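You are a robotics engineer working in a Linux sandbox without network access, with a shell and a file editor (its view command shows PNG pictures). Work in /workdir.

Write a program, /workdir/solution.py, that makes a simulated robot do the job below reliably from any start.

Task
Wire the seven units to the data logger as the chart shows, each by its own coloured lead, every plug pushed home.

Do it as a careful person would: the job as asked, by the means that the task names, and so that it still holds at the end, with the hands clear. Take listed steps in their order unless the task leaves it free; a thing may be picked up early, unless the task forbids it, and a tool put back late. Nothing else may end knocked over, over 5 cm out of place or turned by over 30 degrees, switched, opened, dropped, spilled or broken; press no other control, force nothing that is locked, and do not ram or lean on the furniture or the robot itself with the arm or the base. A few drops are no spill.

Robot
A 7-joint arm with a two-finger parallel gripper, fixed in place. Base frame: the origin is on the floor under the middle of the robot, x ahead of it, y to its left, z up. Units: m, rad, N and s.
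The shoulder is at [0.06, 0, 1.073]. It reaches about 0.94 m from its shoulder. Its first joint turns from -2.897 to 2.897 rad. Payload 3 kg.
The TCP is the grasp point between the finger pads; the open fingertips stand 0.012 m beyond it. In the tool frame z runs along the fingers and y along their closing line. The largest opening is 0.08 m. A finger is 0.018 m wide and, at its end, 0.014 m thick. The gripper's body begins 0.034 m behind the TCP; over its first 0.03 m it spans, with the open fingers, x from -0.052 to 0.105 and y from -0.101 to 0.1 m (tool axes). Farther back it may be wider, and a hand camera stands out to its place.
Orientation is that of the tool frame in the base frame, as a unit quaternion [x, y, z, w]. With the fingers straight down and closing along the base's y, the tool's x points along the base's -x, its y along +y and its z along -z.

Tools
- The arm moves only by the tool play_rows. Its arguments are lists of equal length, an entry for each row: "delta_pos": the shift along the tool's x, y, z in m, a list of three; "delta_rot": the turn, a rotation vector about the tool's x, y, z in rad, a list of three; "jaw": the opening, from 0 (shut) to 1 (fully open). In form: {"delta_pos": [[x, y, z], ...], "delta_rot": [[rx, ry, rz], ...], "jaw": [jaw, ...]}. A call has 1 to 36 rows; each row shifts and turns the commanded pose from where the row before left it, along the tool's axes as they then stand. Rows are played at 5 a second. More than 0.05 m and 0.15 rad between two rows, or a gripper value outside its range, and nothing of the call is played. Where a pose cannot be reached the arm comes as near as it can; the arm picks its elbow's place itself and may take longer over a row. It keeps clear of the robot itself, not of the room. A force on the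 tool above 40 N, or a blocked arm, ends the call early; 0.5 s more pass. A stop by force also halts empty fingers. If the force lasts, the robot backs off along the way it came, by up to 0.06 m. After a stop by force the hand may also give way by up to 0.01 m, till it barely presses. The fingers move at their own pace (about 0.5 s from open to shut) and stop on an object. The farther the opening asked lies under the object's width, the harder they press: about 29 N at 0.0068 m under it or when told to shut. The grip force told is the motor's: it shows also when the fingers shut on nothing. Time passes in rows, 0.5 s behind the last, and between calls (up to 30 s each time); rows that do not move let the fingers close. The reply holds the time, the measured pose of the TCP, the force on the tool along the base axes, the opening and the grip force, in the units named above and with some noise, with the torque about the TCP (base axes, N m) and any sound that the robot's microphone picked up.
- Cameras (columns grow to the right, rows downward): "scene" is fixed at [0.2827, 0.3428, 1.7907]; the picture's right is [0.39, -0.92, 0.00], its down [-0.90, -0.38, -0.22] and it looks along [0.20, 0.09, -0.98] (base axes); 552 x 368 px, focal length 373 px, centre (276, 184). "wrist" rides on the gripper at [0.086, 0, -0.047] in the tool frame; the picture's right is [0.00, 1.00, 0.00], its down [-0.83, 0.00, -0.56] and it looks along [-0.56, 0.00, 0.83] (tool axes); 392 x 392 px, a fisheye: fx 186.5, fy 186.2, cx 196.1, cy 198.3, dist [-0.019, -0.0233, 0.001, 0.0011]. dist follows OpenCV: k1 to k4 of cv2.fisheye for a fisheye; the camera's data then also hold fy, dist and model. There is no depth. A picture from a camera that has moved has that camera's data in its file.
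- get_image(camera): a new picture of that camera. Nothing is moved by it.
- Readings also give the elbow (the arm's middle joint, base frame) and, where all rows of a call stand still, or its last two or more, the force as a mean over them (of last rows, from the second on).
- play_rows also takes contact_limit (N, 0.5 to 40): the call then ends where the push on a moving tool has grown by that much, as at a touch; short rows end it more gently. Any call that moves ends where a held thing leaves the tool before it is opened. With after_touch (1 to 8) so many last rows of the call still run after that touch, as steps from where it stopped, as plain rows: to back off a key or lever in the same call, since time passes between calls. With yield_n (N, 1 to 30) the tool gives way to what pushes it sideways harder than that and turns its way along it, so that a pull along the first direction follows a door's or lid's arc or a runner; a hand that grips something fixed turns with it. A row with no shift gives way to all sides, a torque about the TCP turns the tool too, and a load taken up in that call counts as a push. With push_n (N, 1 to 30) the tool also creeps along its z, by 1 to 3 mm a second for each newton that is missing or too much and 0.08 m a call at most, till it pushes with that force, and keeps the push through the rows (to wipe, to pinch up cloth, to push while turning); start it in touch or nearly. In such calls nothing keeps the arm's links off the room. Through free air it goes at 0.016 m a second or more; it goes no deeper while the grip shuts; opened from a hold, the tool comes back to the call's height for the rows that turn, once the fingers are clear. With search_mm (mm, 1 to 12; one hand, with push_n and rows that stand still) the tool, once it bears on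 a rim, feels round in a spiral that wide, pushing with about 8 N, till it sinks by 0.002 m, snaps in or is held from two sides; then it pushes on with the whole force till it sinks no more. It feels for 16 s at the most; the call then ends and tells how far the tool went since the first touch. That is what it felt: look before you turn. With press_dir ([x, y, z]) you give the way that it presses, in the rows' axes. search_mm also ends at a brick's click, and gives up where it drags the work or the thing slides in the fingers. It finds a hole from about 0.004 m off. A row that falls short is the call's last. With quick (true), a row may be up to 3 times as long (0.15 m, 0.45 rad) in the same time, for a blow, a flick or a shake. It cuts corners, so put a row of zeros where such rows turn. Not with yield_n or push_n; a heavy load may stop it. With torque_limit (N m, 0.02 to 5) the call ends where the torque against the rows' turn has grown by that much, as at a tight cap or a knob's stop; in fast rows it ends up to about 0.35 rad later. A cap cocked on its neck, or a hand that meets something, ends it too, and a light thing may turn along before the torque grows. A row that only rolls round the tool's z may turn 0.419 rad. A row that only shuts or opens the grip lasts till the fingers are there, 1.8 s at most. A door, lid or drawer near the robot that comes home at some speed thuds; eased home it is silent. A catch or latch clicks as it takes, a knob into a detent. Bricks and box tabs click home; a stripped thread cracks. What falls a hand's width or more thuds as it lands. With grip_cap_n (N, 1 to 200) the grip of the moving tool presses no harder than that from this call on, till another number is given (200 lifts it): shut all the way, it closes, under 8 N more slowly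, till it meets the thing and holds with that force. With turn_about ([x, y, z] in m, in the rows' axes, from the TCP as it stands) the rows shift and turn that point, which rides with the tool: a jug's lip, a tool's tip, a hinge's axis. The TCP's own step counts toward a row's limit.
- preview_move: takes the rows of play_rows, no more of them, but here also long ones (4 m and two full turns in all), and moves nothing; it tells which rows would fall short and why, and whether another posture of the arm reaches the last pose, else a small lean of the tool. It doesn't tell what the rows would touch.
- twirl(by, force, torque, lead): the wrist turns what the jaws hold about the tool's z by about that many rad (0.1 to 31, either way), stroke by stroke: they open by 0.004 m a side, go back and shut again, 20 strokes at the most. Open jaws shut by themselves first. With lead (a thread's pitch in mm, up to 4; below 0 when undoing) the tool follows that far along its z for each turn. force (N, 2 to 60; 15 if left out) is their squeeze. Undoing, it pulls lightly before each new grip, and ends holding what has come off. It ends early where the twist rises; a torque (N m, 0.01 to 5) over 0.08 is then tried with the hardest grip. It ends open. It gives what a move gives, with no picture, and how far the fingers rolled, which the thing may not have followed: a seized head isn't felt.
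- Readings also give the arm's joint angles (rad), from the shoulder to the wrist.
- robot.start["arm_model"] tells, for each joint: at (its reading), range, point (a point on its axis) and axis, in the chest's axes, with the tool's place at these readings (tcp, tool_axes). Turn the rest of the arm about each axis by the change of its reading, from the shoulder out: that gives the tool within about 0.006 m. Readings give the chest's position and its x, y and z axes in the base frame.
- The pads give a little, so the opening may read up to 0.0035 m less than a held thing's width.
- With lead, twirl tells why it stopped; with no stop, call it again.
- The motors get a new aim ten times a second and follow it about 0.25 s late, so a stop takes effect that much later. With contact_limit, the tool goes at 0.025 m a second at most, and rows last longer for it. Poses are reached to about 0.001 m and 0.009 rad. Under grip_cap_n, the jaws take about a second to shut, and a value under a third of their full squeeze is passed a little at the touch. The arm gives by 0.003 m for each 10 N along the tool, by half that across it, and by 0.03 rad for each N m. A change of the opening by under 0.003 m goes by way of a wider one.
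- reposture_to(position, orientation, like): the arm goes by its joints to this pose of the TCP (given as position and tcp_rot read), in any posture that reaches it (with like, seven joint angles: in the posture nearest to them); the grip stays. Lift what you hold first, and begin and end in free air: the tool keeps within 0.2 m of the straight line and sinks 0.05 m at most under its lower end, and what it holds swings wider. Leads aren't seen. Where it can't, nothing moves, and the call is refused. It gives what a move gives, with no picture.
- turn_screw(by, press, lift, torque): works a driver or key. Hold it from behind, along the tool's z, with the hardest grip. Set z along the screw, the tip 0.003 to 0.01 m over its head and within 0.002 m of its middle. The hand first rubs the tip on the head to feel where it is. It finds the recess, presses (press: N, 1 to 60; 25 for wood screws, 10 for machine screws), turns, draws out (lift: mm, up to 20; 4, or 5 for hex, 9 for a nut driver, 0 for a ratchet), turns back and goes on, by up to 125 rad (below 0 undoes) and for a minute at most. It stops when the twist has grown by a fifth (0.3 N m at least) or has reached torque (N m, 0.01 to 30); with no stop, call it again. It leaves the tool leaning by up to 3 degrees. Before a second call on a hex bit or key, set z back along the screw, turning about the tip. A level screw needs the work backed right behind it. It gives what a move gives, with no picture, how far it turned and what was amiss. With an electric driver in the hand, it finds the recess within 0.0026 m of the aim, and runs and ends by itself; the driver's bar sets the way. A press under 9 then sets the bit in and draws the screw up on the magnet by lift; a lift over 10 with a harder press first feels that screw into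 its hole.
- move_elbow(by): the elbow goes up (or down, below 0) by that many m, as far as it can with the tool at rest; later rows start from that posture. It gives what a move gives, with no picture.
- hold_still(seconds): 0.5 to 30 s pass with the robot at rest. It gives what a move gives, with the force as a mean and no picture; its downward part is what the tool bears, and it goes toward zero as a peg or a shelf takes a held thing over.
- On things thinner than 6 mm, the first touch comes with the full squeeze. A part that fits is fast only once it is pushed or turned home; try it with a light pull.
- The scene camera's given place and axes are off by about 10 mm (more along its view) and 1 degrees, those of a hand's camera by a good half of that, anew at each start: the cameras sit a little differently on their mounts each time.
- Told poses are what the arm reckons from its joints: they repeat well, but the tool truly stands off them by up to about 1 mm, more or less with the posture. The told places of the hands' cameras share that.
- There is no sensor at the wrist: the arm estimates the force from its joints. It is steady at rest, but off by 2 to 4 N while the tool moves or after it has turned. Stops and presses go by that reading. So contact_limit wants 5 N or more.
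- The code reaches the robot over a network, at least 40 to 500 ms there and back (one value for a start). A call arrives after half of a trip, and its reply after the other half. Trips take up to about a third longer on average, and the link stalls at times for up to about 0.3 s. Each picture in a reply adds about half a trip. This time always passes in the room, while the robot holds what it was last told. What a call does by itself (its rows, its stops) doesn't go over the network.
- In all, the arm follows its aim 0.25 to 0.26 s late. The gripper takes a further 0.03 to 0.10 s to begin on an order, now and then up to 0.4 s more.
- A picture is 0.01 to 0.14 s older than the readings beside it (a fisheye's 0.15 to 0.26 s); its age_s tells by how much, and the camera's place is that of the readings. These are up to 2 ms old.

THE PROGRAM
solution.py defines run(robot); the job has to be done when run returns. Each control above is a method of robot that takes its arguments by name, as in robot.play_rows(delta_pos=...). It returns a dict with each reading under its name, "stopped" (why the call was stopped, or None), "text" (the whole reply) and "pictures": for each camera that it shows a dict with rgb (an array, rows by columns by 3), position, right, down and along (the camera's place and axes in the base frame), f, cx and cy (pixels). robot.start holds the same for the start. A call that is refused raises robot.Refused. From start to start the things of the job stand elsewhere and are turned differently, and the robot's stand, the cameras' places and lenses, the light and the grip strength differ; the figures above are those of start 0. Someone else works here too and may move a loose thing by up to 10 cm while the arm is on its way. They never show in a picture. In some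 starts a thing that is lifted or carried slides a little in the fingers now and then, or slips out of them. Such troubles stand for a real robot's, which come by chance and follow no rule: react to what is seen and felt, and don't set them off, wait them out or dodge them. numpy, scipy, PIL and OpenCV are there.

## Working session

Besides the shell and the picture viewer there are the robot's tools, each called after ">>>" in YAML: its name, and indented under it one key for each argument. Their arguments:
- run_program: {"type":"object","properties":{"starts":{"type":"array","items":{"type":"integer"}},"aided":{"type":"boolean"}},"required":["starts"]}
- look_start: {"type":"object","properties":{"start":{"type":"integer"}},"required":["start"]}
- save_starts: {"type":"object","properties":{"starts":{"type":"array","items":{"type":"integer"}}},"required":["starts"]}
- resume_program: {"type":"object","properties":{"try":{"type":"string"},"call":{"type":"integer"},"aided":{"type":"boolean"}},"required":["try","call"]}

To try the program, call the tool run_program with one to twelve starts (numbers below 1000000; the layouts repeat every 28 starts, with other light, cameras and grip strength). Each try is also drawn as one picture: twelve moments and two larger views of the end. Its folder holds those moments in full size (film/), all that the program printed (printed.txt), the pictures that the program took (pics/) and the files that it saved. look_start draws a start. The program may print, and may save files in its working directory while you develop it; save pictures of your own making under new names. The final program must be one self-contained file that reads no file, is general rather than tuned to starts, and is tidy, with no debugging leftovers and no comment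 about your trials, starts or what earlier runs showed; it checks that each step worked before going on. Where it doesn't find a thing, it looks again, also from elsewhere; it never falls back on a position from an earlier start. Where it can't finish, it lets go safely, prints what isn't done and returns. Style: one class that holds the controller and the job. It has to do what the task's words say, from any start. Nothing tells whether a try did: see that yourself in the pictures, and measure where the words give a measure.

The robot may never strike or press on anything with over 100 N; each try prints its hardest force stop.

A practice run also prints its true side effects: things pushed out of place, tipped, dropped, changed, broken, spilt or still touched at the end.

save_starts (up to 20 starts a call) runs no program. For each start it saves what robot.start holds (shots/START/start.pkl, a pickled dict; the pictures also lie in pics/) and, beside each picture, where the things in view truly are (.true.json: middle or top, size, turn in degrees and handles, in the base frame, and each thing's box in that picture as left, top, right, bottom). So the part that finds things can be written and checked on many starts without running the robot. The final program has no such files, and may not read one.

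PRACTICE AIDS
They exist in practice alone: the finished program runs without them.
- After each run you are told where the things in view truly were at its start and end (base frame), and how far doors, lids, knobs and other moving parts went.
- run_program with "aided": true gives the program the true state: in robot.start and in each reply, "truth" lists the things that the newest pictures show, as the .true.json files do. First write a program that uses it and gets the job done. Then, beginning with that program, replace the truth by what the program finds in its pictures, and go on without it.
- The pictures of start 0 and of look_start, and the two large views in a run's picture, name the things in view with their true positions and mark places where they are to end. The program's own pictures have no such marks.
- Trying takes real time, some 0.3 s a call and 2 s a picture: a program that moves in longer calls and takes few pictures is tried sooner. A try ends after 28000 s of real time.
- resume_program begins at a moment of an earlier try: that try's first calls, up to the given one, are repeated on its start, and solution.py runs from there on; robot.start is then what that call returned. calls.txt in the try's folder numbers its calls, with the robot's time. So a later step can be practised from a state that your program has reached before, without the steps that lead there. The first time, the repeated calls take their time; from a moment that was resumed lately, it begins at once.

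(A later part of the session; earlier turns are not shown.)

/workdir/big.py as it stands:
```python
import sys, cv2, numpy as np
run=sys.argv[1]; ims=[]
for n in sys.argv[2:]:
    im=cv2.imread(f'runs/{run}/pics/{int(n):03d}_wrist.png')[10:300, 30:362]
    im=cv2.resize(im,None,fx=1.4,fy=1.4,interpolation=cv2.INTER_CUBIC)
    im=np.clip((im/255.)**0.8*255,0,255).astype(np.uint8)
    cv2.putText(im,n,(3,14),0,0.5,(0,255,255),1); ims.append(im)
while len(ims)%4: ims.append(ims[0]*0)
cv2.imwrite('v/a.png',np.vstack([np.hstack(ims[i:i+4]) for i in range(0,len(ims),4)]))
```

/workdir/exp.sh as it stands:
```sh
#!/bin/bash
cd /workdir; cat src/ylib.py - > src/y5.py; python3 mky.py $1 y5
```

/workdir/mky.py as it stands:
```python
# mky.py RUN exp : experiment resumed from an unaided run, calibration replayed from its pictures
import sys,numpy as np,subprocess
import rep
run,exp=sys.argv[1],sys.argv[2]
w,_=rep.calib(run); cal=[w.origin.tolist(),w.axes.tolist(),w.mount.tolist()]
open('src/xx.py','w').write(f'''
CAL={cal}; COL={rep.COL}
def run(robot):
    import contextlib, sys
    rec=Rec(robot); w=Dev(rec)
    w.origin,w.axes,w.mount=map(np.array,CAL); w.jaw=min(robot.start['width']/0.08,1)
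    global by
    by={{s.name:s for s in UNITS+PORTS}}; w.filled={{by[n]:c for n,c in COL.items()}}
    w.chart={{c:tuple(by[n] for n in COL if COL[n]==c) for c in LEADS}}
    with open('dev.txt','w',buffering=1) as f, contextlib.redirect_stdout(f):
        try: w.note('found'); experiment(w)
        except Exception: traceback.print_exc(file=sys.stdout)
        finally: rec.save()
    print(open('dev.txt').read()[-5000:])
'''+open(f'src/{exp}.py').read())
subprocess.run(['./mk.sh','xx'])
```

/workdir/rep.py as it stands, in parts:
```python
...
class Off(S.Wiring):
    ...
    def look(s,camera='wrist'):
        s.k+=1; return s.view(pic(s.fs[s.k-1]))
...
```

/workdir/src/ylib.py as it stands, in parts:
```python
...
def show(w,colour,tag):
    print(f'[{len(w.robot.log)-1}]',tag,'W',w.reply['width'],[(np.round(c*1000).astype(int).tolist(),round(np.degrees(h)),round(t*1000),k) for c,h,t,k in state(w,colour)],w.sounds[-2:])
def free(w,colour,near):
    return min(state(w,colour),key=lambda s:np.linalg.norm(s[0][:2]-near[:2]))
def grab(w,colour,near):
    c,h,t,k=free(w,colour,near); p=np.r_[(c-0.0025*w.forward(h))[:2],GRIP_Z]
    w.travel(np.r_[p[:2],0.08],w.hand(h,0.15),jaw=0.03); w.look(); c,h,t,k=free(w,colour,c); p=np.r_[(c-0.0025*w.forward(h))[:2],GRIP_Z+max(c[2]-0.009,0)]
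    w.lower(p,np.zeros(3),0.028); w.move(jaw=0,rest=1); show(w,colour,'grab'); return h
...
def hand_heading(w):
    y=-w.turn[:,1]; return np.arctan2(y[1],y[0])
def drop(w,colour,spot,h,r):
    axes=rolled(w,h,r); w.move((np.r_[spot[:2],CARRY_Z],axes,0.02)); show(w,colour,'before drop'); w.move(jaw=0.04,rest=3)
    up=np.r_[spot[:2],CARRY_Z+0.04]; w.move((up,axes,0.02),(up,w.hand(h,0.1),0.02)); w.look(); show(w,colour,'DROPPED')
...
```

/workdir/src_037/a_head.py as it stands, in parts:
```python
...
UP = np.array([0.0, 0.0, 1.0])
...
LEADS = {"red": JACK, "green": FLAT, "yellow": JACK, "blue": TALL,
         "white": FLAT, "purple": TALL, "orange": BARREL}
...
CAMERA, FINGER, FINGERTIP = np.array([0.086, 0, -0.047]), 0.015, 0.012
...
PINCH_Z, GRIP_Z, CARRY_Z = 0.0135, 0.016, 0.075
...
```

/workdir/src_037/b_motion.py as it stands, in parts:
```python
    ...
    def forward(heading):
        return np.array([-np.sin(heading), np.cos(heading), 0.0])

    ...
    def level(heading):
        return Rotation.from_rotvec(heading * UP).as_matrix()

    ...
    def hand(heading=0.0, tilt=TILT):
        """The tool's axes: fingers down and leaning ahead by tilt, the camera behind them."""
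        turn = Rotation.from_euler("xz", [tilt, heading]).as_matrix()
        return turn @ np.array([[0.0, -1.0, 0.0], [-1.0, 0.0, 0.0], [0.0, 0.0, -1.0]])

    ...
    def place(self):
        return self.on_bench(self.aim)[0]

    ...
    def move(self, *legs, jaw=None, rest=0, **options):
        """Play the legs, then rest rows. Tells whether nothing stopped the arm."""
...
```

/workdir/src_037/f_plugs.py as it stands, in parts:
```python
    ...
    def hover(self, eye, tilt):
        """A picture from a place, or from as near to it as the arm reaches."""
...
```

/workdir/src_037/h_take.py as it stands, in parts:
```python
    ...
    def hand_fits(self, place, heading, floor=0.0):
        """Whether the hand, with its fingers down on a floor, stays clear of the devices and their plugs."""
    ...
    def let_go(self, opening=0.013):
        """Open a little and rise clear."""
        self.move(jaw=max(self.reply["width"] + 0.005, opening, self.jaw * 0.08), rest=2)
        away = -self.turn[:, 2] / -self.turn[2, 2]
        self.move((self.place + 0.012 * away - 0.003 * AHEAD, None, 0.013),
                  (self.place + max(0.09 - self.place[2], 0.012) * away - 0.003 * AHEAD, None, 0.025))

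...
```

View /workdir/runs/044_start121/film.png

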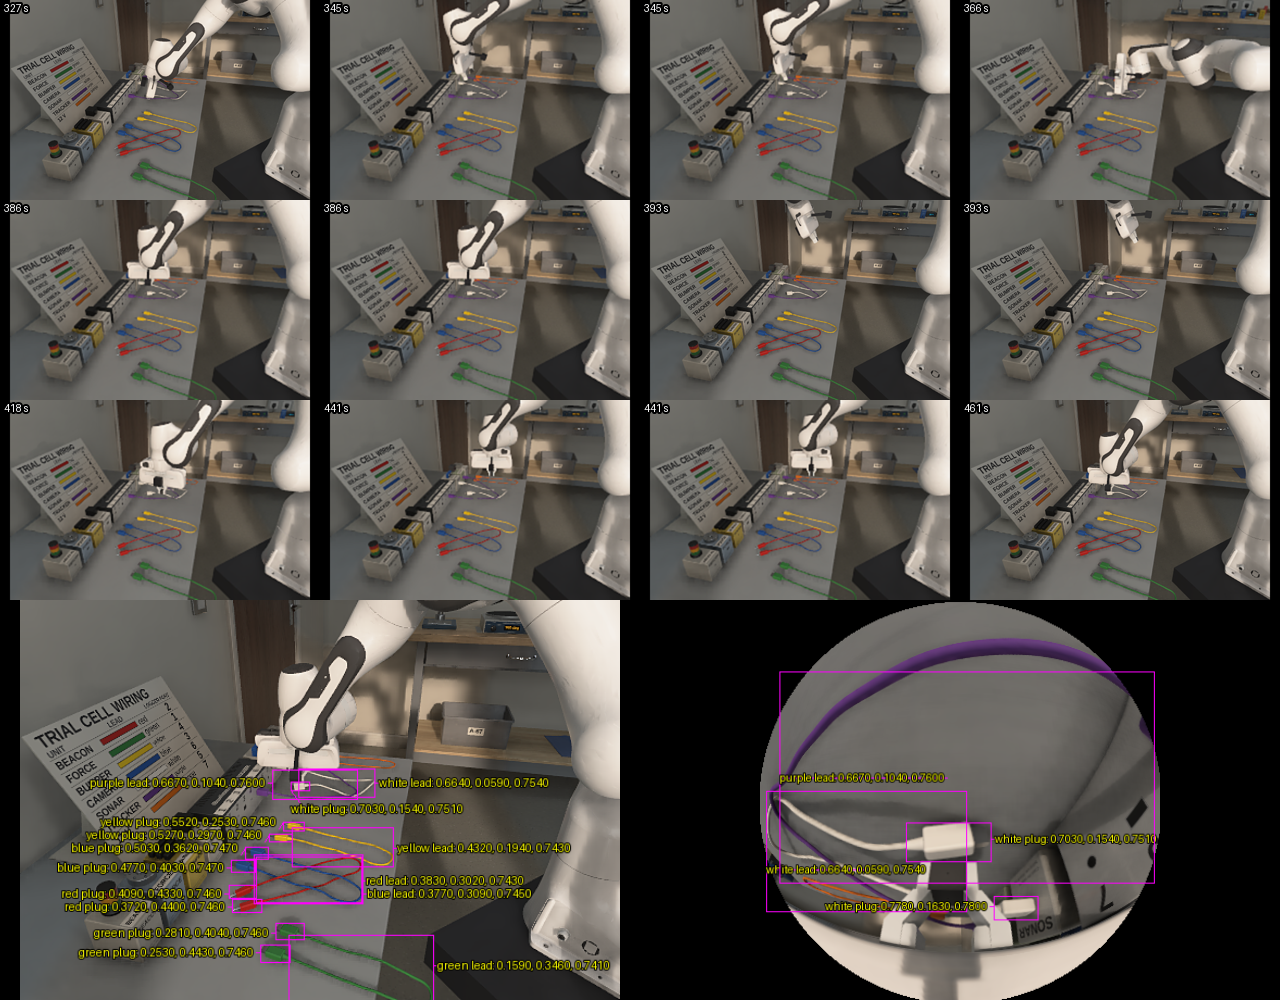

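```bash
cd /workdir; cat >> src/ylib.py <<'EOF'
def grab2(w,colour,near):
    w.hover([near[0],-0.15,0.2],-0.25); show(w,colour,'seen'); c,h,t,k=free(w,colour,near)
    if not w.hand_fits(c,h): print('NO FIT'); return None
    return grab(w,colour,near)
def bend(w,colour,spot,high,pitch,r,yaw=0,hold=5):
    here=w.place; h=hand_heading(w); t0=0.15
    top=np.r_[spot[:2],high]
    w.move((here+0.025*UP,None,0.012),(np.r_[spot[:2],CARRY_Z],w.hand(0,t0),0.02),(top,w.hand(0,t0+pitch),0.02),rest=hold); show(w,colour,'top'); w.look()
    drop(w,colour,spot,yaw,r)
EOF
./exp.sh 041_start121 <<'EOF'
def experiment(w):
    C='white'; w.jaw=0; w.move(rest=1); w.look(); show(w,C,'start'); w.filled={k:c for k,c in w.filled.items() if k.name in('SONAR','TRACKER','port 5')}
    spot=np.array([0.10,-0.15,0])
    for high,pitch,r in ((0.14,0,0.85),(0.14,-0.8,0.85),(0.14,-0.8,-0.85),(0.2,-0.8,0.85),(0.2,-0.8,-0.85),(0.14,0.8,0.85)):
        print('==',high,pitch,r); bend(w,C,spot,high,pitch,r)
        if grab2(w,C,spot) is None or w.reply['width']<0.005: break
    w.let_go()
EOF
```

```text
(no output)
```

>>> resume_program:
  try: "041_start121"
  call: 227
  aided: true

```text
start 121: the program ran to its end; ended at 344 s after 13 calls; force stops 0; side effects: none; picture: runs/045_start121/film.png
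truly, at the start (base frame, m): red lead middle [0.383, 0.302, 0.743]; red plug middle [0.372, 0.44, 0.746], turned -7.0 degrees; red plug middle [0.409, 0.433, 0.746], turned 2.0 degrees; green lead middle [0.159, 0.346, 0.741]; green plug middle [0.253, 0.443, 0.746], turned -54.0 degrees; green plug middle [0.281, 0.404, 0.746], turned -54.0 degrees; yellow lead middle [0.432, 0.194, 0.743]; yellow plug middle [0.527, 0.297, 0.746], turned -44.0 degrees; yellow plug middle [0.552, 0.253, 0.746], turned -52.0 degrees; blue lead middle [0.377, 0.309, 0.745]; blue plug middle [0.477, 0.403, 0.747], turned -54.0 degrees; blue plug middle [0.503, 0.362, 0.747], turned -56.0 degrees; white lead middle [0.638, 0.071, 0.743]; white plug middle [0.762, 0.124, 0.746], turned -56.0 degrees; white plug middle [0.736, 0.164, 0.746], turned -56.0 degrees; purple lead middle [0.547, 0.133, 0.743]
truly, at the end (base frame, m): red lead middle [0.383, 0.302, 0.743]; red plug middle [0.372, 0.44, 0.746], turned -7.0 degrees; red plug middle [0.409, 0.433, 0.746], turned 2.0 degrees; green lead middle [0.159, 0.346, 0.741]; green plug middle [0.253, 0.443, 0.746], turned -54.0 degrees; green plug middle [0.281, 0.404, 0.746], turned -54.0 degrees; yellow lead middle [0.432, 0.194, 0.743]; yellow plug middle [0.527, 0.297, 0.746], turned -44.0 degrees; yellow plug middle [0.552, 0.253, 0.746], turned -52.0 degrees; blue lead middle [0.377, 0.309, 0.745]; blue plug middle [0.477, 0.403, 0.747], turned -54.0 degrees; blue plug middle [0.503, 0.362, 0.747], turned -56.0 degrees; white lead middle [0.657, 0.073, 0.755]; white plug middle [0.778, 0.163, 0.78], turned -45.0 degrees; white plug middle [0.679, 0.192, 0.753], turned -121.0 degrees; purple lead middle [0.666, 0.104, 0.761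]
frame [0.6543 0.3049 0.7397] mount [6.6, 2.2, 5.0, -9.2, -0.6, 0.6]
[2] start W 0.0115 [([115, -74, 9], 17, 18, 90)] []
== 0.14 0 0.85
[3] top W 0.0115 [([101, -149, 131], -77, 22, 85)] []
[5] before drop W 0.0115 [([95, -150, 70], -169, 26, 84)] []
[8] DROPPED W 0.0405 [([97, -62, 13], -76, 29, 75)] []
[11] seen W 0.08 [([97, -62, 13], -76, 29, 75)] []
NO FIT
```

```bash
cd /workdir; ls runs/045_start121/pics | grep png; python3 big.py 045_start121 $(ls runs/045_start121/pics | grep wrist.png | cut -d_ -f1)
```

```text
267_wrist.png
269_wrist.png
273_wrist.png
276_wrist.png
```

View /workdir/v/a.png

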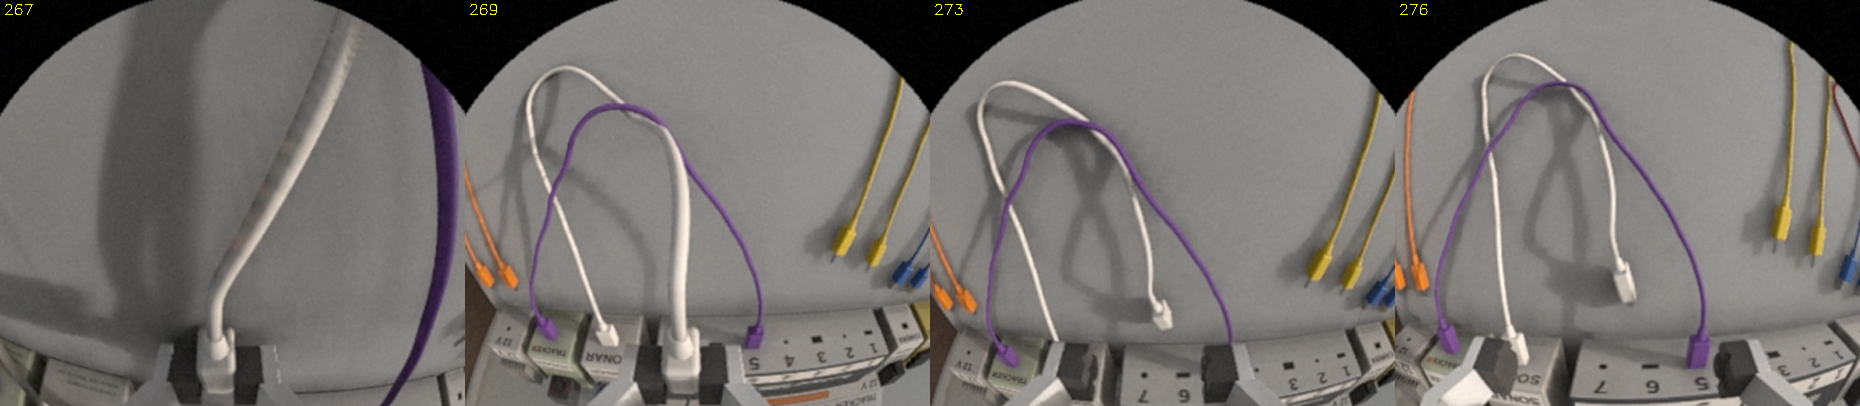

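```bash
cd /workdir; python3 big.py 041_start121 57 60 69 73 80 99 102 106 109 127 131 137; ls runs/041_start121/film
```

```text
00_0s.png
01_52s.png
02_90s.png
03_144s.png
04_227s.png
05_313s.png
06_486s.png
07_637s.png
08_785s.png
09_970s.png
10_1134s.png
11_1373s.png
```

View /workdir/v/a.png

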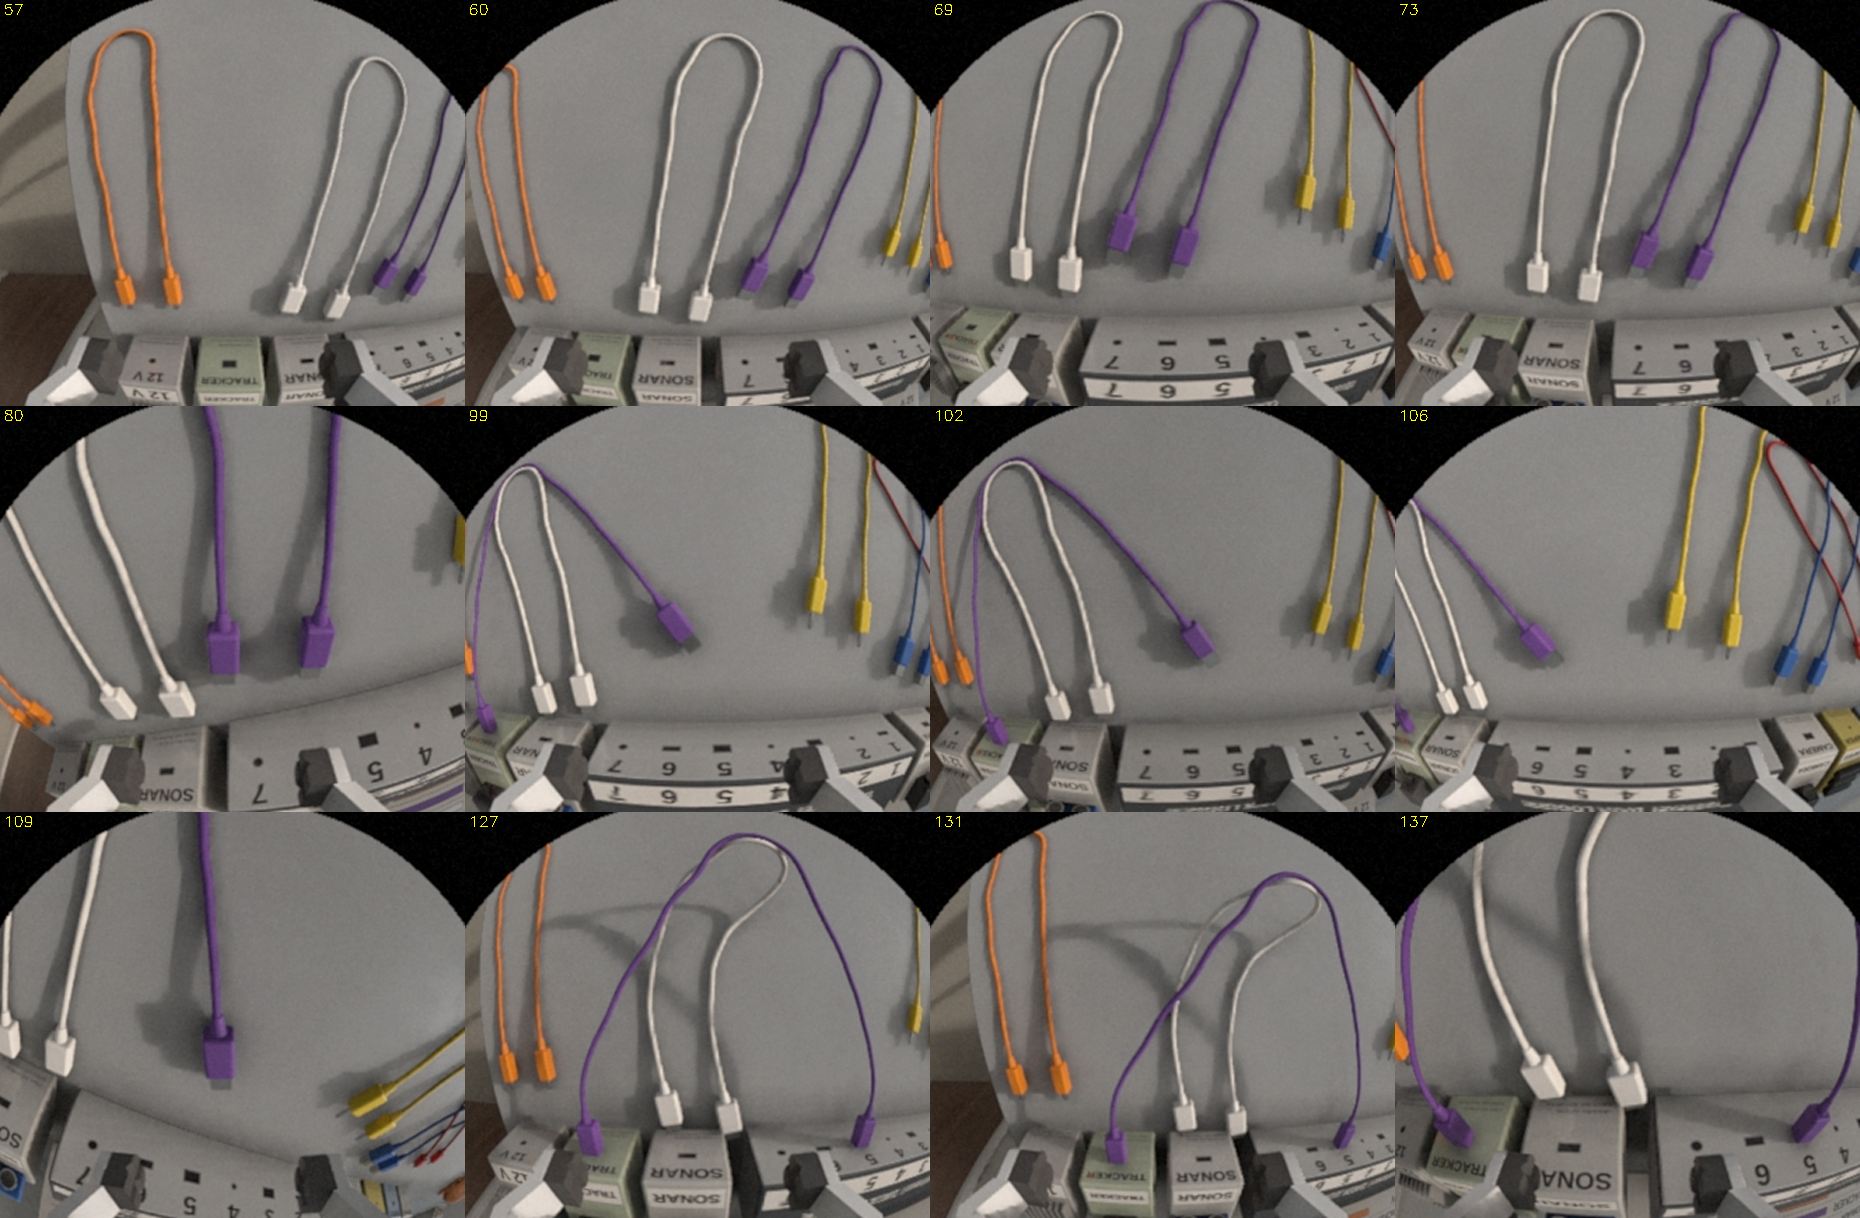

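```bash
cd /workdir; cat >> src/ylib.py <<'EOF'
def pivot(w,colour,side,d=0.005,gap=0.021,press=0.0012,end=80,tilt=0.05,steps=True):
    kind=LEADS[colour]; T,H=kind.height,kind.width; h=hand_heading(w); e=side*w.level(h)[:,0]; base=w.place*[1,1,0]; axes=w.hand(h,tilt)
    at=lambda f,p: base+e*(T/2+(H-p)*np.sin(f)-d*np.cos(f)-gap/2)+UP*((H-p)*np.cos(f)+d*np.sin(f)+FINGERTIP)
    w.move(jaw=gap,rest=1); show(w,colour,'open')
    w.move((base+0.045*UP,axes,0.01),(at(0,-0.012),None,0.01)); show(w,colour,'over')
    ok=w.move((at(0,press),None,0.003),rest=1); show(w,colour,'press %.1f'%w.reply['wrist_force'][2])
    for f in np.radians(np.arange(10,end+1,10)):
        w.move((at(f,press),None,0.002),rest=1*steps)
        c=free(w,colour,base); print('   ',round(np.degrees(f)),'e %.0f z %.0f ht %.0f'%(1000*(c[0]-base)@e,1000*c[0][2],1000*c[2]),c[3],'F',(np.array(w.reply['wrist_force'])@w.axes).round(1))
    w.look(); w.move(jaw=0,rest=1); show(w,colour,'SHUT'); w.look()
EOF
./exp.sh 041_start121 <<'EOF'
def experiment(w):
    C='white'; w.jaw=0; w.move(rest=1); w.look(); show(w,C,'start'); w.filled={k:c for k,c in w.filled.items() if k.name in('SONAR','TRACKER','port 5')}
    pivot(w,C,1)
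    w.let_go(); show(w,C,'end')
EOF
```

```text
(no output)
```

>>> resume_program:
  try: "041_start121"
  call: 227
  aided: true

```text
start 121: the program ran to its end; ended at 348 s after 18 calls; force stops 0; side effects: none; picture: runs/046_start121/film.png
truly, at the start (base frame, m): red lead middle [0.383, 0.302, 0.743]; red plug middle [0.372, 0.44, 0.746], turned -7.0 degrees; red plug middle [0.409, 0.433, 0.746], turned 2.0 degrees; green lead middle [0.159, 0.346, 0.741]; green plug middle [0.253, 0.443, 0.746], turned -54.0 degrees; green plug middle [0.281, 0.404, 0.746], turned -54.0 degrees; yellow lead middle [0.432, 0.194, 0.743]; yellow plug middle [0.527, 0.297, 0.746], turned -44.0 degrees; yellow plug middle [0.552, 0.253, 0.746], turned -52.0 degrees; blue lead middle [0.377, 0.309, 0.745]; blue plug middle [0.477, 0.403, 0.747], turned -54.0 degrees; blue plug middle [0.503, 0.362, 0.747], turned -56.0 degrees; white lead middle [0.638, 0.071, 0.743]; white plug middle [0.762, 0.124, 0.746], turned -56.0 degrees; white plug middle [0.736, 0.164, 0.746], turned -56.0 degrees; purple lead middle [0.547, 0.133, 0.743]
truly, at the end (base frame, m): red lead middle [0.383, 0.302, 0.743]; red plug middle [0.372, 0.44, 0.746], turned -7.0 degrees; red plug middle [0.409, 0.433, 0.746], turned 2.0 degrees; green lead middle [0.159, 0.346, 0.741]; green plug middle [0.253, 0.443, 0.746], turned -54.0 degrees; green plug middle [0.281, 0.404, 0.746], turned -54.0 degrees; yellow lead middle [0.432, 0.194, 0.743]; yellow plug middle [0.527, 0.297, 0.746], turned -44.0 degrees; yellow plug middle [0.552, 0.253, 0.746], turned -52.0 degrees; blue lead middle [0.377, 0.309, 0.745]; blue plug middle [0.477, 0.403, 0.747], turned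 -54.0 degrees; blue plug middle [0.503, 0.362, 0.747], turned -56.0 degrees; white lead middle [0.659, 0.065, 0.753]; white plug middle [0.778, 0.163, 0.78], turned -45.0 degrees; white plug middle [0.694, 0.166, 0.749], turned -31.0 degrees; purple lead middle [0.667, 0.104, 0.76]
frame [0.6543 0.3049 0.7397] mount [6.6, 2.2, 5.0, -9.2, -0.6, 0.6]
[2] start W 0.0115 [([115, -74, 9], 17, 18, 90)] []
[3] open W 0.0215 [([115, -74, 9], 14, 18, 90)] []
[4] over W 0.0215 [([115, -74, 9], 14, 18, 90)] []
[5] press 2.9 W 0.0215 [([115, -74, 9], -178, 18, 90)] []
    10 e 1 z 10 ht 19 90 F [-0.5 -1.6  4.6]
    20 e 3 z 10 ht 21 90 F [ 0.1 -1.5  4.6]
    30 e 4 z 11 ht 22 90 F [ 0.8 -1.3  3.2]
    40 e 7 z 11 ht 21 90 F [ 2.7 -1.4  3.6]
    50 e 3 z 9 ht 18 90 F [ 0.3 -0.4  0.1]
    60 e 3 z 9 ht 18 90 F [ 1.1 -0.1  0.4]
    70 e 5 z 9 ht 18 90 F [ 0.4  0.8 -1.8]
    80 e 7 z 9 ht 18 90 F [ 1.8  0.4 -2.6]
[15] SHUT W 0.0112 [([126, -70, 9], 8, 18, 90)] []
[18] end W 0.0163 [([126, -70, 9], 14, 18, 90)] []
```

```bash
cd /workdir; cat >> src/ylib.py <<'EOF'
def settle(w,colour,h):
    p=np.r_[w.place[:2],GRIP_Z]; w.move(jaw=0.026,rest=1); w.move((p,w.hand(h,0.05),0.004)); w.move(jaw=0,rest=1); show(w,colour,'regrip')
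EOF
./exp.sh 041_start121 <<'EOF'
def experiment(w):
    C='white'; w.jaw=0; w.move(rest=1); w.look(); show(w,C,'start'); h=hand_heading(w)
    for side,d,press in ((1,0.008,0.0012),(-1,0.008,0.0012),(1,0.010,0.0012),(-1,0.010,0.0012),(1,0.008,0.0022),(-1,0.008,0.0022)):
        print('==',side,d,press); pivot(w,C,side,d=d,press=press)
        settle(w,C,h)
    w.let_go(); show(w,C,'end')
EOF
```

```text
(no output)
```

>>> resume_program:
  try: "041_start121"
  call: 227
  aided: true

```text
start 121: the program ran to its end; ended at 449 s after 106 calls; force stops 0; side effects: none; picture: runs/047_start121/film.png
truly, at the start (base frame, m): red lead middle [0.383, 0.302, 0.743]; red plug middle [0.372, 0.44, 0.746], turned -7.0 degrees; red plug middle [0.409, 0.433, 0.746], turned 2.0 degrees; green lead middle [0.159, 0.346, 0.741]; green plug middle [0.253, 0.443, 0.746], turned -54.0 degrees; green plug middle [0.281, 0.404, 0.746], turned -54.0 degrees; yellow lead middle [0.432, 0.194, 0.743]; yellow plug middle [0.527, 0.297, 0.746], turned -44.0 degrees; yellow plug middle [0.552, 0.253, 0.746], turned -52.0 degrees; blue lead middle [0.377, 0.309, 0.745]; blue plug middle [0.477, 0.403, 0.747], turned -54.0 degrees; blue plug middle [0.503, 0.362, 0.747], turned -56.0 degrees; white lead middle [0.638, 0.071, 0.743]; white plug middle [0.762, 0.124, 0.746], turned -56.0 degrees; white plug middle [0.736, 0.164, 0.746], turned -56.0 degrees; purple lead middle [0.547, 0.133, 0.743]
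truly, at the end (base frame, m): red lead middle [0.383, 0.302, 0.743]; red plug middle [0.372, 0.44, 0.746], turned -7.0 degrees; red plug middle [0.409, 0.433, 0.746], turned 2.0 degrees; green lead middle [0.159, 0.346, 0.741]; green plug middle [0.253, 0.443, 0.746], turned -54.0 degrees; green plug middle [0.281, 0.404, 0.746], turned -54.0 degrees; yellow lead middle [0.432, 0.194, 0.743]; yellow plug middle [0.527, 0.297, 0.746], turned -44.0 degrees; yellow plug middle [0.552, 0.253, 0.746], turned -52.0 degrees; blue lead middle [0.377, 0.309, 0.745]; blue plug middle [0.477, 0.403, 0.747], turned -54.0 degrees; blue plug middle [0.503, 0.362, 0.747], turned -56.0 degrees; white lead middle [0.658, 0.069, 0.753]; white plug middle [0.778, 0.163, 0.78], turned -45.0 degrees; white plug middle [0.688, 0.18, 0.749], turned -29.0 degrees; purple lead middle [0.667, 0.104, 0.76]
([114, -70, 9], 16, 19, 90)] []
[39] press 2.3 W 0.0215 [([112, -70, 9], 18, 18, 90)] []
    10 e 0 z 9 ht 18 90 F [-0.7 -1.4  2.6]
    20 e 3 z 10 ht 20 91 F [-0.3 -0.8  2.5]
    30 e 5 z 11 ht 23 92 F [-1.1 -3.6  3.6]
    40 e 7 z 11 ht 24 93 F [-2.3 -3.2  2.7]
    50 e 9 z 11 ht 25 94 F [-0.9 -0.4  4.2]
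    60 e 5 z 9 ht 18 90 F [ 0.6 -0.5 -0.8]
    70 e 5 z 9 ht 18 90 F [ 0.4  0.5 -1. ]
    80 e 5 z 9 ht 18 90 F [ 0.6  0.  -0.6]
[49] SHUT W 0.011 [([122, -64, 9], 115, 18, 90)] []
[53] regrip W 0.0115 [([123, -65, 9], 14, 18, 90)] []
== -1 0.01 0.0012
[54] open W 0.0215 [([123, -65, 9], 12, 18, 90)] []
[55] over W 0.0215 [([123, -65, 9], 12, 18, 90)] []
[56] press 1.8 W 0.0215 [([123, -65, 9], 104, 19, 91)] []
    10 e 3 z 9 ht 18 90 F [2.4 0.4 1.3]
    20 e 6 z 9 ht 18 90 F [0.8 0.1 0. ]
    30 e 9 z 9 ht 19 90 F [-0.1 -0.1 -2.2]
    40 e 10 z 10 ht 19 90 F [ 2.4 -0.3  0. ]
    50 e 11 z 10 ht 21 90 F [ 1.9 -1.1  1.4]
    60 e 12 z 11 ht 21 90 F [ 0.7 -4.2  3.6]
    70 e 14 z 11 ht 22 90 F [-0.6 -5.4  7. ]
    80 e 6 z 10 ht 20 90 F [ 1.8 -1.3 -1.7]
[66] SHUT W 0.0112 [([113, -66, 9], 41, 19, 91)] []
[70] regrip W 0.0115 [([112, -66, 10], -9, 19, 89)] []
== 1 0.008 0.0022
[71] open W 0.0215 [([113, -66, 9], 16, 19, 90)] []
[72] over W 0.0215 [([113, -66, 9], 16, 19, 90)] []
[73] press 6.0 W 0.0215 [([111, -66, 9], 168, 18, 90)] []
    10 e 1 z 9 ht 19 90 F [ 0.1 -2.3  3.6]
    20 e 4 z 11 ht 23 93 F [-1.3 -0.   4.6]
    30 e 5 z 11 ht 24 93 F [ 0.8 -1.1  7.1]
    40 e 8 z 12 ht 25 94 F [ 2.3 -0.4  6.1]
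    50 e -2 z 9 ht 19 90 F [ 2.1 -3.   0.9]
    60 e 1 z 9 ht 18 90 F [ 0.9 -0.9  0.1]
    70 e 3 z 9 ht 18 90 F [ 1.4 -0.8  0.4]
    80 e 5 z 9 ht 18 90 F [1.6 0.8 0.4]
[83] SHUT W 0.0112 [([121, -64, 9], 85, 19, 91)] []
[87] regrip W 0.0115 [([122, -63, 9], 15, 18, 90)] []
== -1 0.008 0.0022
[88] open W 0.0215 [([121, -64, 9], 14, 18, 90)] []
[89] over W 0.0215 [([121, -64, 9], 14, 18, 90)] []
[90] press 5.2 W 0.0215 [([122, -63, 9], 36, 18, 90)] []
    10 e 1 z 10 ht 19 90 F [0.5 0.2 3.4]
    20 e 2 z 10 ht 20 90 F [ 1.6 -1.3  4.5]
    30 e 4 z 11 ht 21 90 F [ 1.1 -0.3  5.9]
    40 e 7 z 11 ht 22 91 F [ 0.8 -1.1  5.1]
    50 e 0 z 10 ht 21 90 F [ 2.4 -1.3  0. ]
    60 e -1 z 10 ht 20 90 F [ 0.9 -2.5  0.9]
    70 e 2 z 10 ht 21 90 F [ 0.8 -1.8  0.9]
    80 e 4 z 10 ht 21 90 F [ 0.5 -1.9 -0.9]
[100] SHUT W 0.011 [([112, -64, 9], 174, 18, 90)] []
[104] regrip W 0.0115 [([112, -64, 9], -69, 19, 89)] []
[106] end W 0.0165 [([112, -64, 9], 16, 18, 90)] []
```

```bash
cd /workdir; cat >> src/ylib.py <<'EOF'
def pivot2(w,colour,side,d=0.005,gap=0.018,press=0.002,rho=0.38,over=0.005,mid=45,tilt=0.05,verbose=True):
    kind=LEADS[colour]; T,H=kind.height,kind.width; h=hand_heading(w); e=side*w.level(h)[:,0]; base=w.place*[1,1,0]; square=w.hand(h,tilt)
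    ax=lambda r: Rotation.from_rotvec(-side*r*w.forward(h)).as_matrix()@square
    def tcp(M,r): return base+e*(T/2+M[0])+UP*M[1]-FINGERTIP*ax(r)[:,2]
    def M(f,p): return np.array([(H-p)*np.sin(f)-d*np.cos(f),(H-p)*np.cos(f)+d*np.sin(f)])-gap/2*np.array([np.cos(rho),np.sin(rho)])
    log=[]
    def rec(tag):
        c=free(w,colour,base); log.append('%s:e%.0f h%.0f F%.0f'%(tag,1000*(c[0]-base)@e,1000*c[2],w.reply['wrist_force'][2]))
    w.move(jaw=gap,rest=1)
    w.move((base+0.045*UP,square,0.01),(tcp(M(0,-0.012),rho),ax(rho),0.01)); rec('over')
    w.move((tcp(M(0,press),rho),None,0.003),rest=1); rec('press')
    for f in np.linspace(0,mid,4)[1:]:
        w.move((tcp(M(np.radians(f),press),rho),None,0.002),rest=1); rec('%.0f'%f)
    a,b=M(np.radians(mid),press),np.array([H/2+over,T-press])
    for s in np.linspace(0,1,5)[1:]:
        w.move((tcp(a+(b-a)*s,rho*(1-s)),ax(rho*(1-s)),0.002),rest=1); rec('s%.2f'%s)
    w.move(jaw=H+0.0035,rest=1); rec('open')
    w.move((tcp([b[0],0.004],0),None,0.002),contact_limit=8); rec('down')
    w.move(jaw=0,rest=1); rec('shut'); print('  ',' | '.join(log),'  W',w.reply['width'])
EOF
./exp.sh 041_start121 <<'EOF'
def experiment(w):
    C='white'; w.jaw=0; w.move(rest=1); w.look(); show(w,C,'start'); h=hand_heading(w)
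    for side,d,press,gap in ((1,0.005,0.002,0.018),(-1,0.005,0.002,0.018),(1,0.007,0.002,0.016),(-1,0.007,0.002,0.016),(1,0.005,0.003,0.014),(-1,0.005,0.003,0.014)):
        print('==',side,d,press,gap); pivot2(w,C,side,d=d,press=press,gap=gap)
        w.move(jaw=0.03,rest=3); settle(w,C,h)
        if w.reply['width']>0.016: break
    w.let_go(); show(w,C,'end')
EOF
```

```text
(no output)
```

>>> resume_program:
  try: "041_start121"
  call: 227
  aided: true

```text
start 121: the program ran to its end; ended at 474 s after 106 calls; force stops 2, the hardest at 40 N; side effects: none; picture: runs/048_start121/film.png
truly, at the start (base frame, m): red lead middle [0.383, 0.302, 0.743]; red plug middle [0.372, 0.44, 0.746], turned -7.0 degrees; red plug middle [0.409, 0.433, 0.746], turned 2.0 degrees; green lead middle [0.159, 0.346, 0.741]; green plug middle [0.253, 0.443, 0.746], turned -54.0 degrees; green plug middle [0.281, 0.404, 0.746], turned -54.0 degrees; yellow lead middle [0.432, 0.194, 0.743]; yellow plug middle [0.527, 0.297, 0.746], turned -44.0 degrees; yellow plug middle [0.552, 0.253, 0.746], turned -52.0 degrees; blue lead middle [0.377, 0.309, 0.745]; blue plug middle [0.477, 0.403, 0.747], turned -54.0 degrees; blue plug middle [0.503, 0.362, 0.747], turned -56.0 degrees; white lead middle [0.638, 0.071, 0.743]; white plug middle [0.762, 0.124, 0.746], turned -56.0 degrees; white plug middle [0.736, 0.164, 0.746], turned -56.0 degrees; purple lead middle [0.547, 0.133, 0.743]
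truly, at the end (base frame, m): red lead middle [0.383, 0.302, 0.743]; red plug middle [0.372, 0.44, 0.746], turned -7.0 degrees; red plug middle [0.409, 0.433, 0.746], turned 2.0 degrees; green lead middle [0.159, 0.346, 0.741]; green plug middle [0.253, 0.443, 0.746], turned -54.0 degrees; green plug middle [0.281, 0.404, 0.746], turned -54.0 degrees; yellow lead middle [0.432, 0.194, 0.743]; yellow plug middle [0.527, 0.297, 0.746], turned -44.0 degrees; yellow plug middle [0.552, 0.253, 0.746], turned -52.0 degrees; blue lead middle [0.377, 0.309, 0.745]; blue plug middle [0.477, 0.403, 0.747], turned -54.0 degrees; blue plug middle [0.503, 0.362, 0.747], turned -56.0 degrees; white lead middle [0.656, 0.075, 0.753]; white plug middle [0.778, 0.163, 0.779], turned -45.0 degrees; white plug middle [0.683, 0.195, 0.75], turned -22.0 degrees; purple lead middle [0.668, 0.103, 0.759]
frame [0.6543 0.3049 0.7397] mount [6.6, 2.2, 5.0, -9.2, -0.6, 0.6]
[2] start W 0.0115 [([115, -74, 9], 17, 18, 90)] []
== 1 0.005 0.002 0.018
   over:e-0 h18 F-1 | press:e1 h18 F4 | 15:e2 h20 F7 | 30:e5 h21 F3 | 45:e7 h21 F4 | s0.25:e10 h21 F5 | s0.50:e12 h20 F8 | s0.75:e16 h19 F4 | s1.00:e21 h12 F9 | open:e20 h16 F1 | down:e20 h18 F0 | shut:e23 h18 F1   W 0.0112
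[19] regrip W 0.0115 [([136, -66, 10], -93, 19, 90)] []
== -1 0.005 0.002 0.018
   over:e0 h18 F2 | press:e0 h18 F7 | 15:e1 h20 F6 | 30:e4 h21 F4 | 45:e3 h20 F1 | s0.25:e7 h19 F1 | s0.50:e10 h20 F-0 | s0.75:e14 h20 F1 | s1.00:e18 h21 F2 | open:e18 h21 F2 | down:e16 h20 F0 | shut:e21 h18 F-0   W 0.0115
[36] regrip W 0.0115 [([115, -67, 9], -50, 18, 90)] []
== 1 0.007 0.002 0.016
   over:e-1 h19 F-3 | press:e-0 h18 F4 | 15:e1 h18 F5 | 30:e5 h21 F5 | 45:e6 h22 F4 | s0.25:e6 h18 F-3 | s0.50:e11 h18 F-1 | s0.75:e15 h18 F-1 | s1.00:e18 h18 F-1 | open:e18 h18 F-1 | down:e18 h18 F0 | shut:e20 h18 F0   W 0.0115
[53] regrip W 0.0115 [([135, -63, 9], 19, 18, 90)] []
== -1 0.007 0.002 0.016
   over:e-0 h18 F0 | press:e-0 h18 F6 | 15:e2 h20 F4 | 30:e3 h21 F8 | 45:e4 h19 F2 | s0.25:e6 h19 F1 | s0.50:e9 h18 F-0 | s0.75:e14 h21 F-0 | s1.00:e18 h21 F0 | open:e15 h19 F-1 | down:e15 h19 F-1 | shut:e19 h18 F-0   W 0.0115
[70] regrip W 0.0115 [([115, -63, 9], -143, 19, 89)] []
== 1 0.005 0.003 0.014
   [78] t=436.1 stop: stopped in row 4: the force on the tool passed its limit at 40 N (the readings a [-1.1, 1.9, 9.6]
   over:e0 h19 F-1 | press:e1 h18 F5 | 15:e2 h20 F8 | 30:e5 h21 F8 | 45:e5 h21 F10 | s0.25:e8 h22 F9 | s0.50:e1 h15 F10 | s0.75:e2 h12 F13 | s1.00:e2 h12 F13 | open:e1 h12 F3 | down:e1 h12 F2 | shut:e3 h12 F-0   W 0.0
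[87] regrip W 0.0 [([113, -58, 7], -165, 13, 90)] []
== -1 0.005 0.003 0.014
   over:e35 h19 F-0 | press:e35 h19 F-1 | 15:e35 h19 F-2 | 30:e35 h19 F-1 | 45:e35 h19 F-0 | s0.25:e35 h20 F-2 | s0.50:e36 h20 F-1 | s0.75:e37 h21 F4 | s1.00:e39 h21 F12 | open:e38 h21 F-0 | down:e38 h20 F-1 | shut:e37 h20 F-1   W 0.0
   [104] t=471.3 stop: stopped in row 1: the force on the tool passed its limit at 40 N (the readings a [1.7, -3.7, 0.1]
[104] regrip W 0.006 [([99, -57, 9], 24, 18, 90)] []
[106] end W 0.0127 [([98, -57, 10], 23, 20, 90)] []
```

```bash
cd /workdir; cat >> src/ylib.py <<'EOF'
def pivot3(w,colour,side,d=0.005,gap=0.0187,press=0.0025,rho=0.45,over=0.005,mid=45,tilt=0.05,low=0.006):
    kind=LEADS[colour]; T,H=kind.height,kind.width; h=hand_heading(w); e=side*w.level(h)[:,0]; base=w.place*[1,1,0]; square=w.hand(h,tilt)
    ax=lambda r: Rotation.from_rotvec(-side*r*w.forward(h)).as_matrix()@square
    def tcp(M,r): return base+e*(T/2+M[0])+UP*M[1]-FINGERTIP*ax(r)[:,2]
    def M(f,p): return np.array([(H-p)*np.sin(f)-d*np.cos(f),(H-p)*np.cos(f)+d*np.sin(f)])-gap/2*np.array([np.cos(rho),np.sin(rho)])
    log=[]
    def rec(tag):
        c=free(w,colour,base); log.append('%s:e%.0f h%.0f t%d F%.0f%s'%(tag,1000*(c[0]-base)@e,1000*c[2],c[3]-90,w.reply['wrist_force'][2],'!'*bool(w.reply['stopped'])))
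    w.move(jaw=gap,rest=1)
    w.move((base+0.045*UP,square,0.01),(tcp(M(0,-0.012),rho),ax(rho),0.01)); rec('over')
    ok=w.move((tcp(M(0,press),rho),None,0.003),contact_limit=18); rec('press')
    for f in (20,35,mid):
        ok=ok and w.move((tcp(M(np.radians(f),press),rho),None,0.002),contact_limit=15); rec('%.0f'%f)
    a,b=M(np.radians(mid),press),np.array([H/2+over,T-press])
    for s in (0.25,0.6,1):
        ok=ok and w.move((tcp(a+(b-a)*s,rho*(1-s)),ax(rho*(1-s)),0.002),contact_limit=15); rec('s%.2f'%s)
    if ok:
        w.move((tcp([b[0],low],0),None,0.002),contact_limit=10); rec('down')
        w.move(jaw=0,rest=1); rec('shut')
    print('  ',' | '.join(log),'  W',w.reply['width'])
def regrab(w,colour,h):
    w.move(jaw=0.028,rest=1); w.move((np.r_[w.place[:2],0.045],w.hand(h,0.05),0.01),rest=1)
    c=free(w,colour,w.place)[0]; p=np.r_[(c-0.002*w.forward(h))[:2],GRIP_Z]
    w.move((p+0.025*UP,None,0.01),(p+0.008*UP,None,0.01)); w.move((p,None,0.004),contact_limit=6); w.move(jaw=0,rest=1); show(w,colour,'regrab')
EOF
./exp.sh 041_start121 <<'EOF'
def experiment(w):
    C='white'; w.jaw=0; w.move(rest=1); w.look(); show(w,C,'start'); h=hand_heading(w)
    for side,d,press,gap in ((1,0.005,0.0025,0.0187),(-1,0.005,0.0025,0.0187),(1,0.004,0.0025,0.0187),(-1,0.004,0.0035,0.0187),(1,0.005,0.0025,0.0175),(-1,0.005,0.0035,0.0175)):
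        print('==',side,d,press,gap); pivot3(w,C,side,d=d,press=press,gap=gap)
        regrab(w,C,h)
        if not 0.01<w.reply['width']<0.013: break
    w.let_go(); show(w,C,'end')
EOF
```

```text
(no output)
```

>>> resume_program:
  try: "041_start121"
  call: 227
  aided: true

```text
start 121: the program ran to its end; ended at 459 s after 92 calls; force stops 3, the hardest at 40 N; side effects: none; picture: runs/049_start121/film.png
truly, at the start (base frame, m): red lead middle [0.383, 0.302, 0.743]; red plug middle [0.372, 0.44, 0.746], turned -7.0 degrees; red plug middle [0.409, 0.433, 0.746], turned 2.0 degrees; green lead middle [0.159, 0.346, 0.741]; green plug middle [0.253, 0.443, 0.746], turned -54.0 degrees; green plug middle [0.281, 0.404, 0.746], turned -54.0 degrees; yellow lead middle [0.432, 0.194, 0.743]; yellow plug middle [0.527, 0.297, 0.746], turned -44.0 degrees; yellow plug middle [0.552, 0.253, 0.746], turned -52.0 degrees; blue lead middle [0.377, 0.309, 0.745]; blue plug middle [0.477, 0.403, 0.747], turned -54.0 degrees; blue plug middle [0.503, 0.362, 0.747], turned -56.0 degrees; white lead middle [0.638, 0.071, 0.743]; white plug middle [0.762, 0.124, 0.746], turned -56.0 degrees; white plug middle [0.736, 0.164, 0.746], turned -56.0 degrees; purple lead middle [0.547, 0.133, 0.743]
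truly, at the end (base frame, m): red lead middle [0.383, 0.302, 0.743]; red plug middle [0.372, 0.44, 0.746], turned -7.0 degrees; red plug middle [0.409, 0.433, 0.746], turned 2.0 degrees; green lead middle [0.159, 0.346, 0.741]; green plug middle [0.253, 0.443, 0.746], turned -54.0 degrees; green plug middle [0.281, 0.404, 0.746], turned -54.0 degrees; yellow lead middle [0.432, 0.194, 0.743]; yellow plug middle [0.527, 0.297, 0.746], turned -44.0 degrees; yellow plug middle [0.552, 0.253, 0.746], turned -52.0 degrees; blue lead middle [0.377, 0.309, 0.745]; blue plug middle [0.477, 0.403, 0.747], turned -54.0 degrees; blue plug middle [0.503, 0.362, 0.747], turned -56.0 degrees; white lead middle [0.661, 0.072, 0.746]; white plug middle [0.782, 0.145, 0.746], turned -48.0 degrees; white plug middle [0.753, 0.141, 0.749], turned -51.0 degrees; purple lead middle [0.668, 0.102, 0.76]
frame [0.6543 0.3049 0.7397] mount [6.6, 2.2, 5.0, -9.2, -0.6, 0.6]
[2] start W 0.0115 [([115, -74, 9], 17, 18, 90)] []
== 1 0.005 0.0025 0.0187
   over:e-0 h18 t0 F-0 | press:e1 h18 t0 F6 | 20:e4 h21 t0 F9 | 35:e5 h22 t0 F1 | 45:e6 h21 t0 F6 | s0.25:e9 h19 t0 F1 | s0.60:e14 h17 t0 F1 | s1.00:e21 h14 t0 F-2 | down:e21 h14 t0 F-0 | shut:e21 h14 t0 F0   W 0.0175
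[18] regrab W 0.0115 [([126, -66, 9], -23, 19, 89)] []
== -1 0.005 0.0025 0.0187
   over:e0 h18 t0 F-0 | press:e0 h18 t0 F8 | 20:e2 h20 t0 F8 | 35:e5 h22 t0 F5 | 45:e6 h22 t0 F7 | s0.25:e9 h19 t-1 F-1 | s0.60:e14 h21 t-6 F-1 | s1.00:e19 h22 t-12 F2 | down:e19 h20 t-9 F-2 | shut:e19 h20 t-9 F-2   W 0.0173
[34] regrab W 0.0115 [([111, -68, 10], -149, 19, 90)] []
== 1 0.004 0.0025 0.0187
   [45] t=386.6 stop: stopped in row 1: the force on the tool passed its limit at 40 N (the readings a [0.1, 1.0, 1.0]
   over:e1 h19 t0 F2 | press:e1 h18 t0 F4 | 20:e4 h20 t0 F4 | 35:e7 h22 t0 F4 | 45:e7 h22 t0 F9 | s0.25:e9 h21 t0 F10 | s0.60:e15 h20 t0 F8 | s1.00:e20 h17 t0 F10 | down:e20 h18 t0 F13 | shut:e9 h12 t0 F1!   W 0.0
   [46] t=387.7 stop: stopped in row 1: the force on the tool passed its limit at 40 N (the readings a [0.4, -0.7, 1.0]
[50] regrab W 0.0115 [([92, -68, 9], 1, 18, 90)] []
== -1 0.004 0.0035 0.0187
   [55] HEARD ['heard: pop']
   over:e1 h20 t0 F3 | press:e1 h20 t0 F10 | 20:e2 h21 t0 F7 | 35:e4 h22 t0 F9 | 45:e5 h22 t0 F8 | s0.25:e9 h21 t0 F3 | s0.60:e13 h21 t1 F14 | s1.00:e18 h20 t1 F10 | down:e18 h20 t1 F14 | shut:e19 h19 t1 F19   W 0.0127
[66] regrab W 0.0115 [([182, -24, 9], 1, 21, 102), ([177, -60, 10], -179, 19, 90)] ['pop']
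== 1 0.005 0.0025 0.0175
   [77] t=436.9 stop: stopped in row 1: the force on the tool passed its limit at 40 N (the readings a [-1.5, -0.8, 1.2]
   over:e-1 h19 t0 F0 | press:e-2 h18 t0 F2 | 20:e2 h21 t0 F5 | 35:e4 h21 t0 F7 | 45:e6 h21 t0 F8 | s0.25:e9 h22 t0 F8 | s0.60:e13 h22 t1 F9 | s1.00:e16 h24 t5 F9 | down:e19 h24 t6 F15 | shut:e17 h25 t16 F1!   W 0.0
[82] regrab W 0.011 [([201, -22, 6], -5, 12, 90), ([184, -47, 9], 141, 18, 90)] ['pop']
== -1 0.005 0.0035 0.0175
   over:e-2 h19 t0 F8 | press:e-2 h18 t0 F5! | 20:e-2 h18 t0 F5! | 35:e-2 h18 t0 F5! | 45:e-2 h18 t0 F5! | s0.25:e-2 h18 t0 F5! | s0.60:e-2 h18 t0 F5! | s1.00:e-2 h18 t0 F5!   W 0.018
[90] regrab W 0.011 [([203, -22, 6], -4, 12, 90), ([184, -46, 9], -154, 19, 89)] ['pop']
[92] end W 0.016 [([203, -23, 6], -3, 12, 90), ([186, -46, 9], -6, 19, 90)] ['pop']
```

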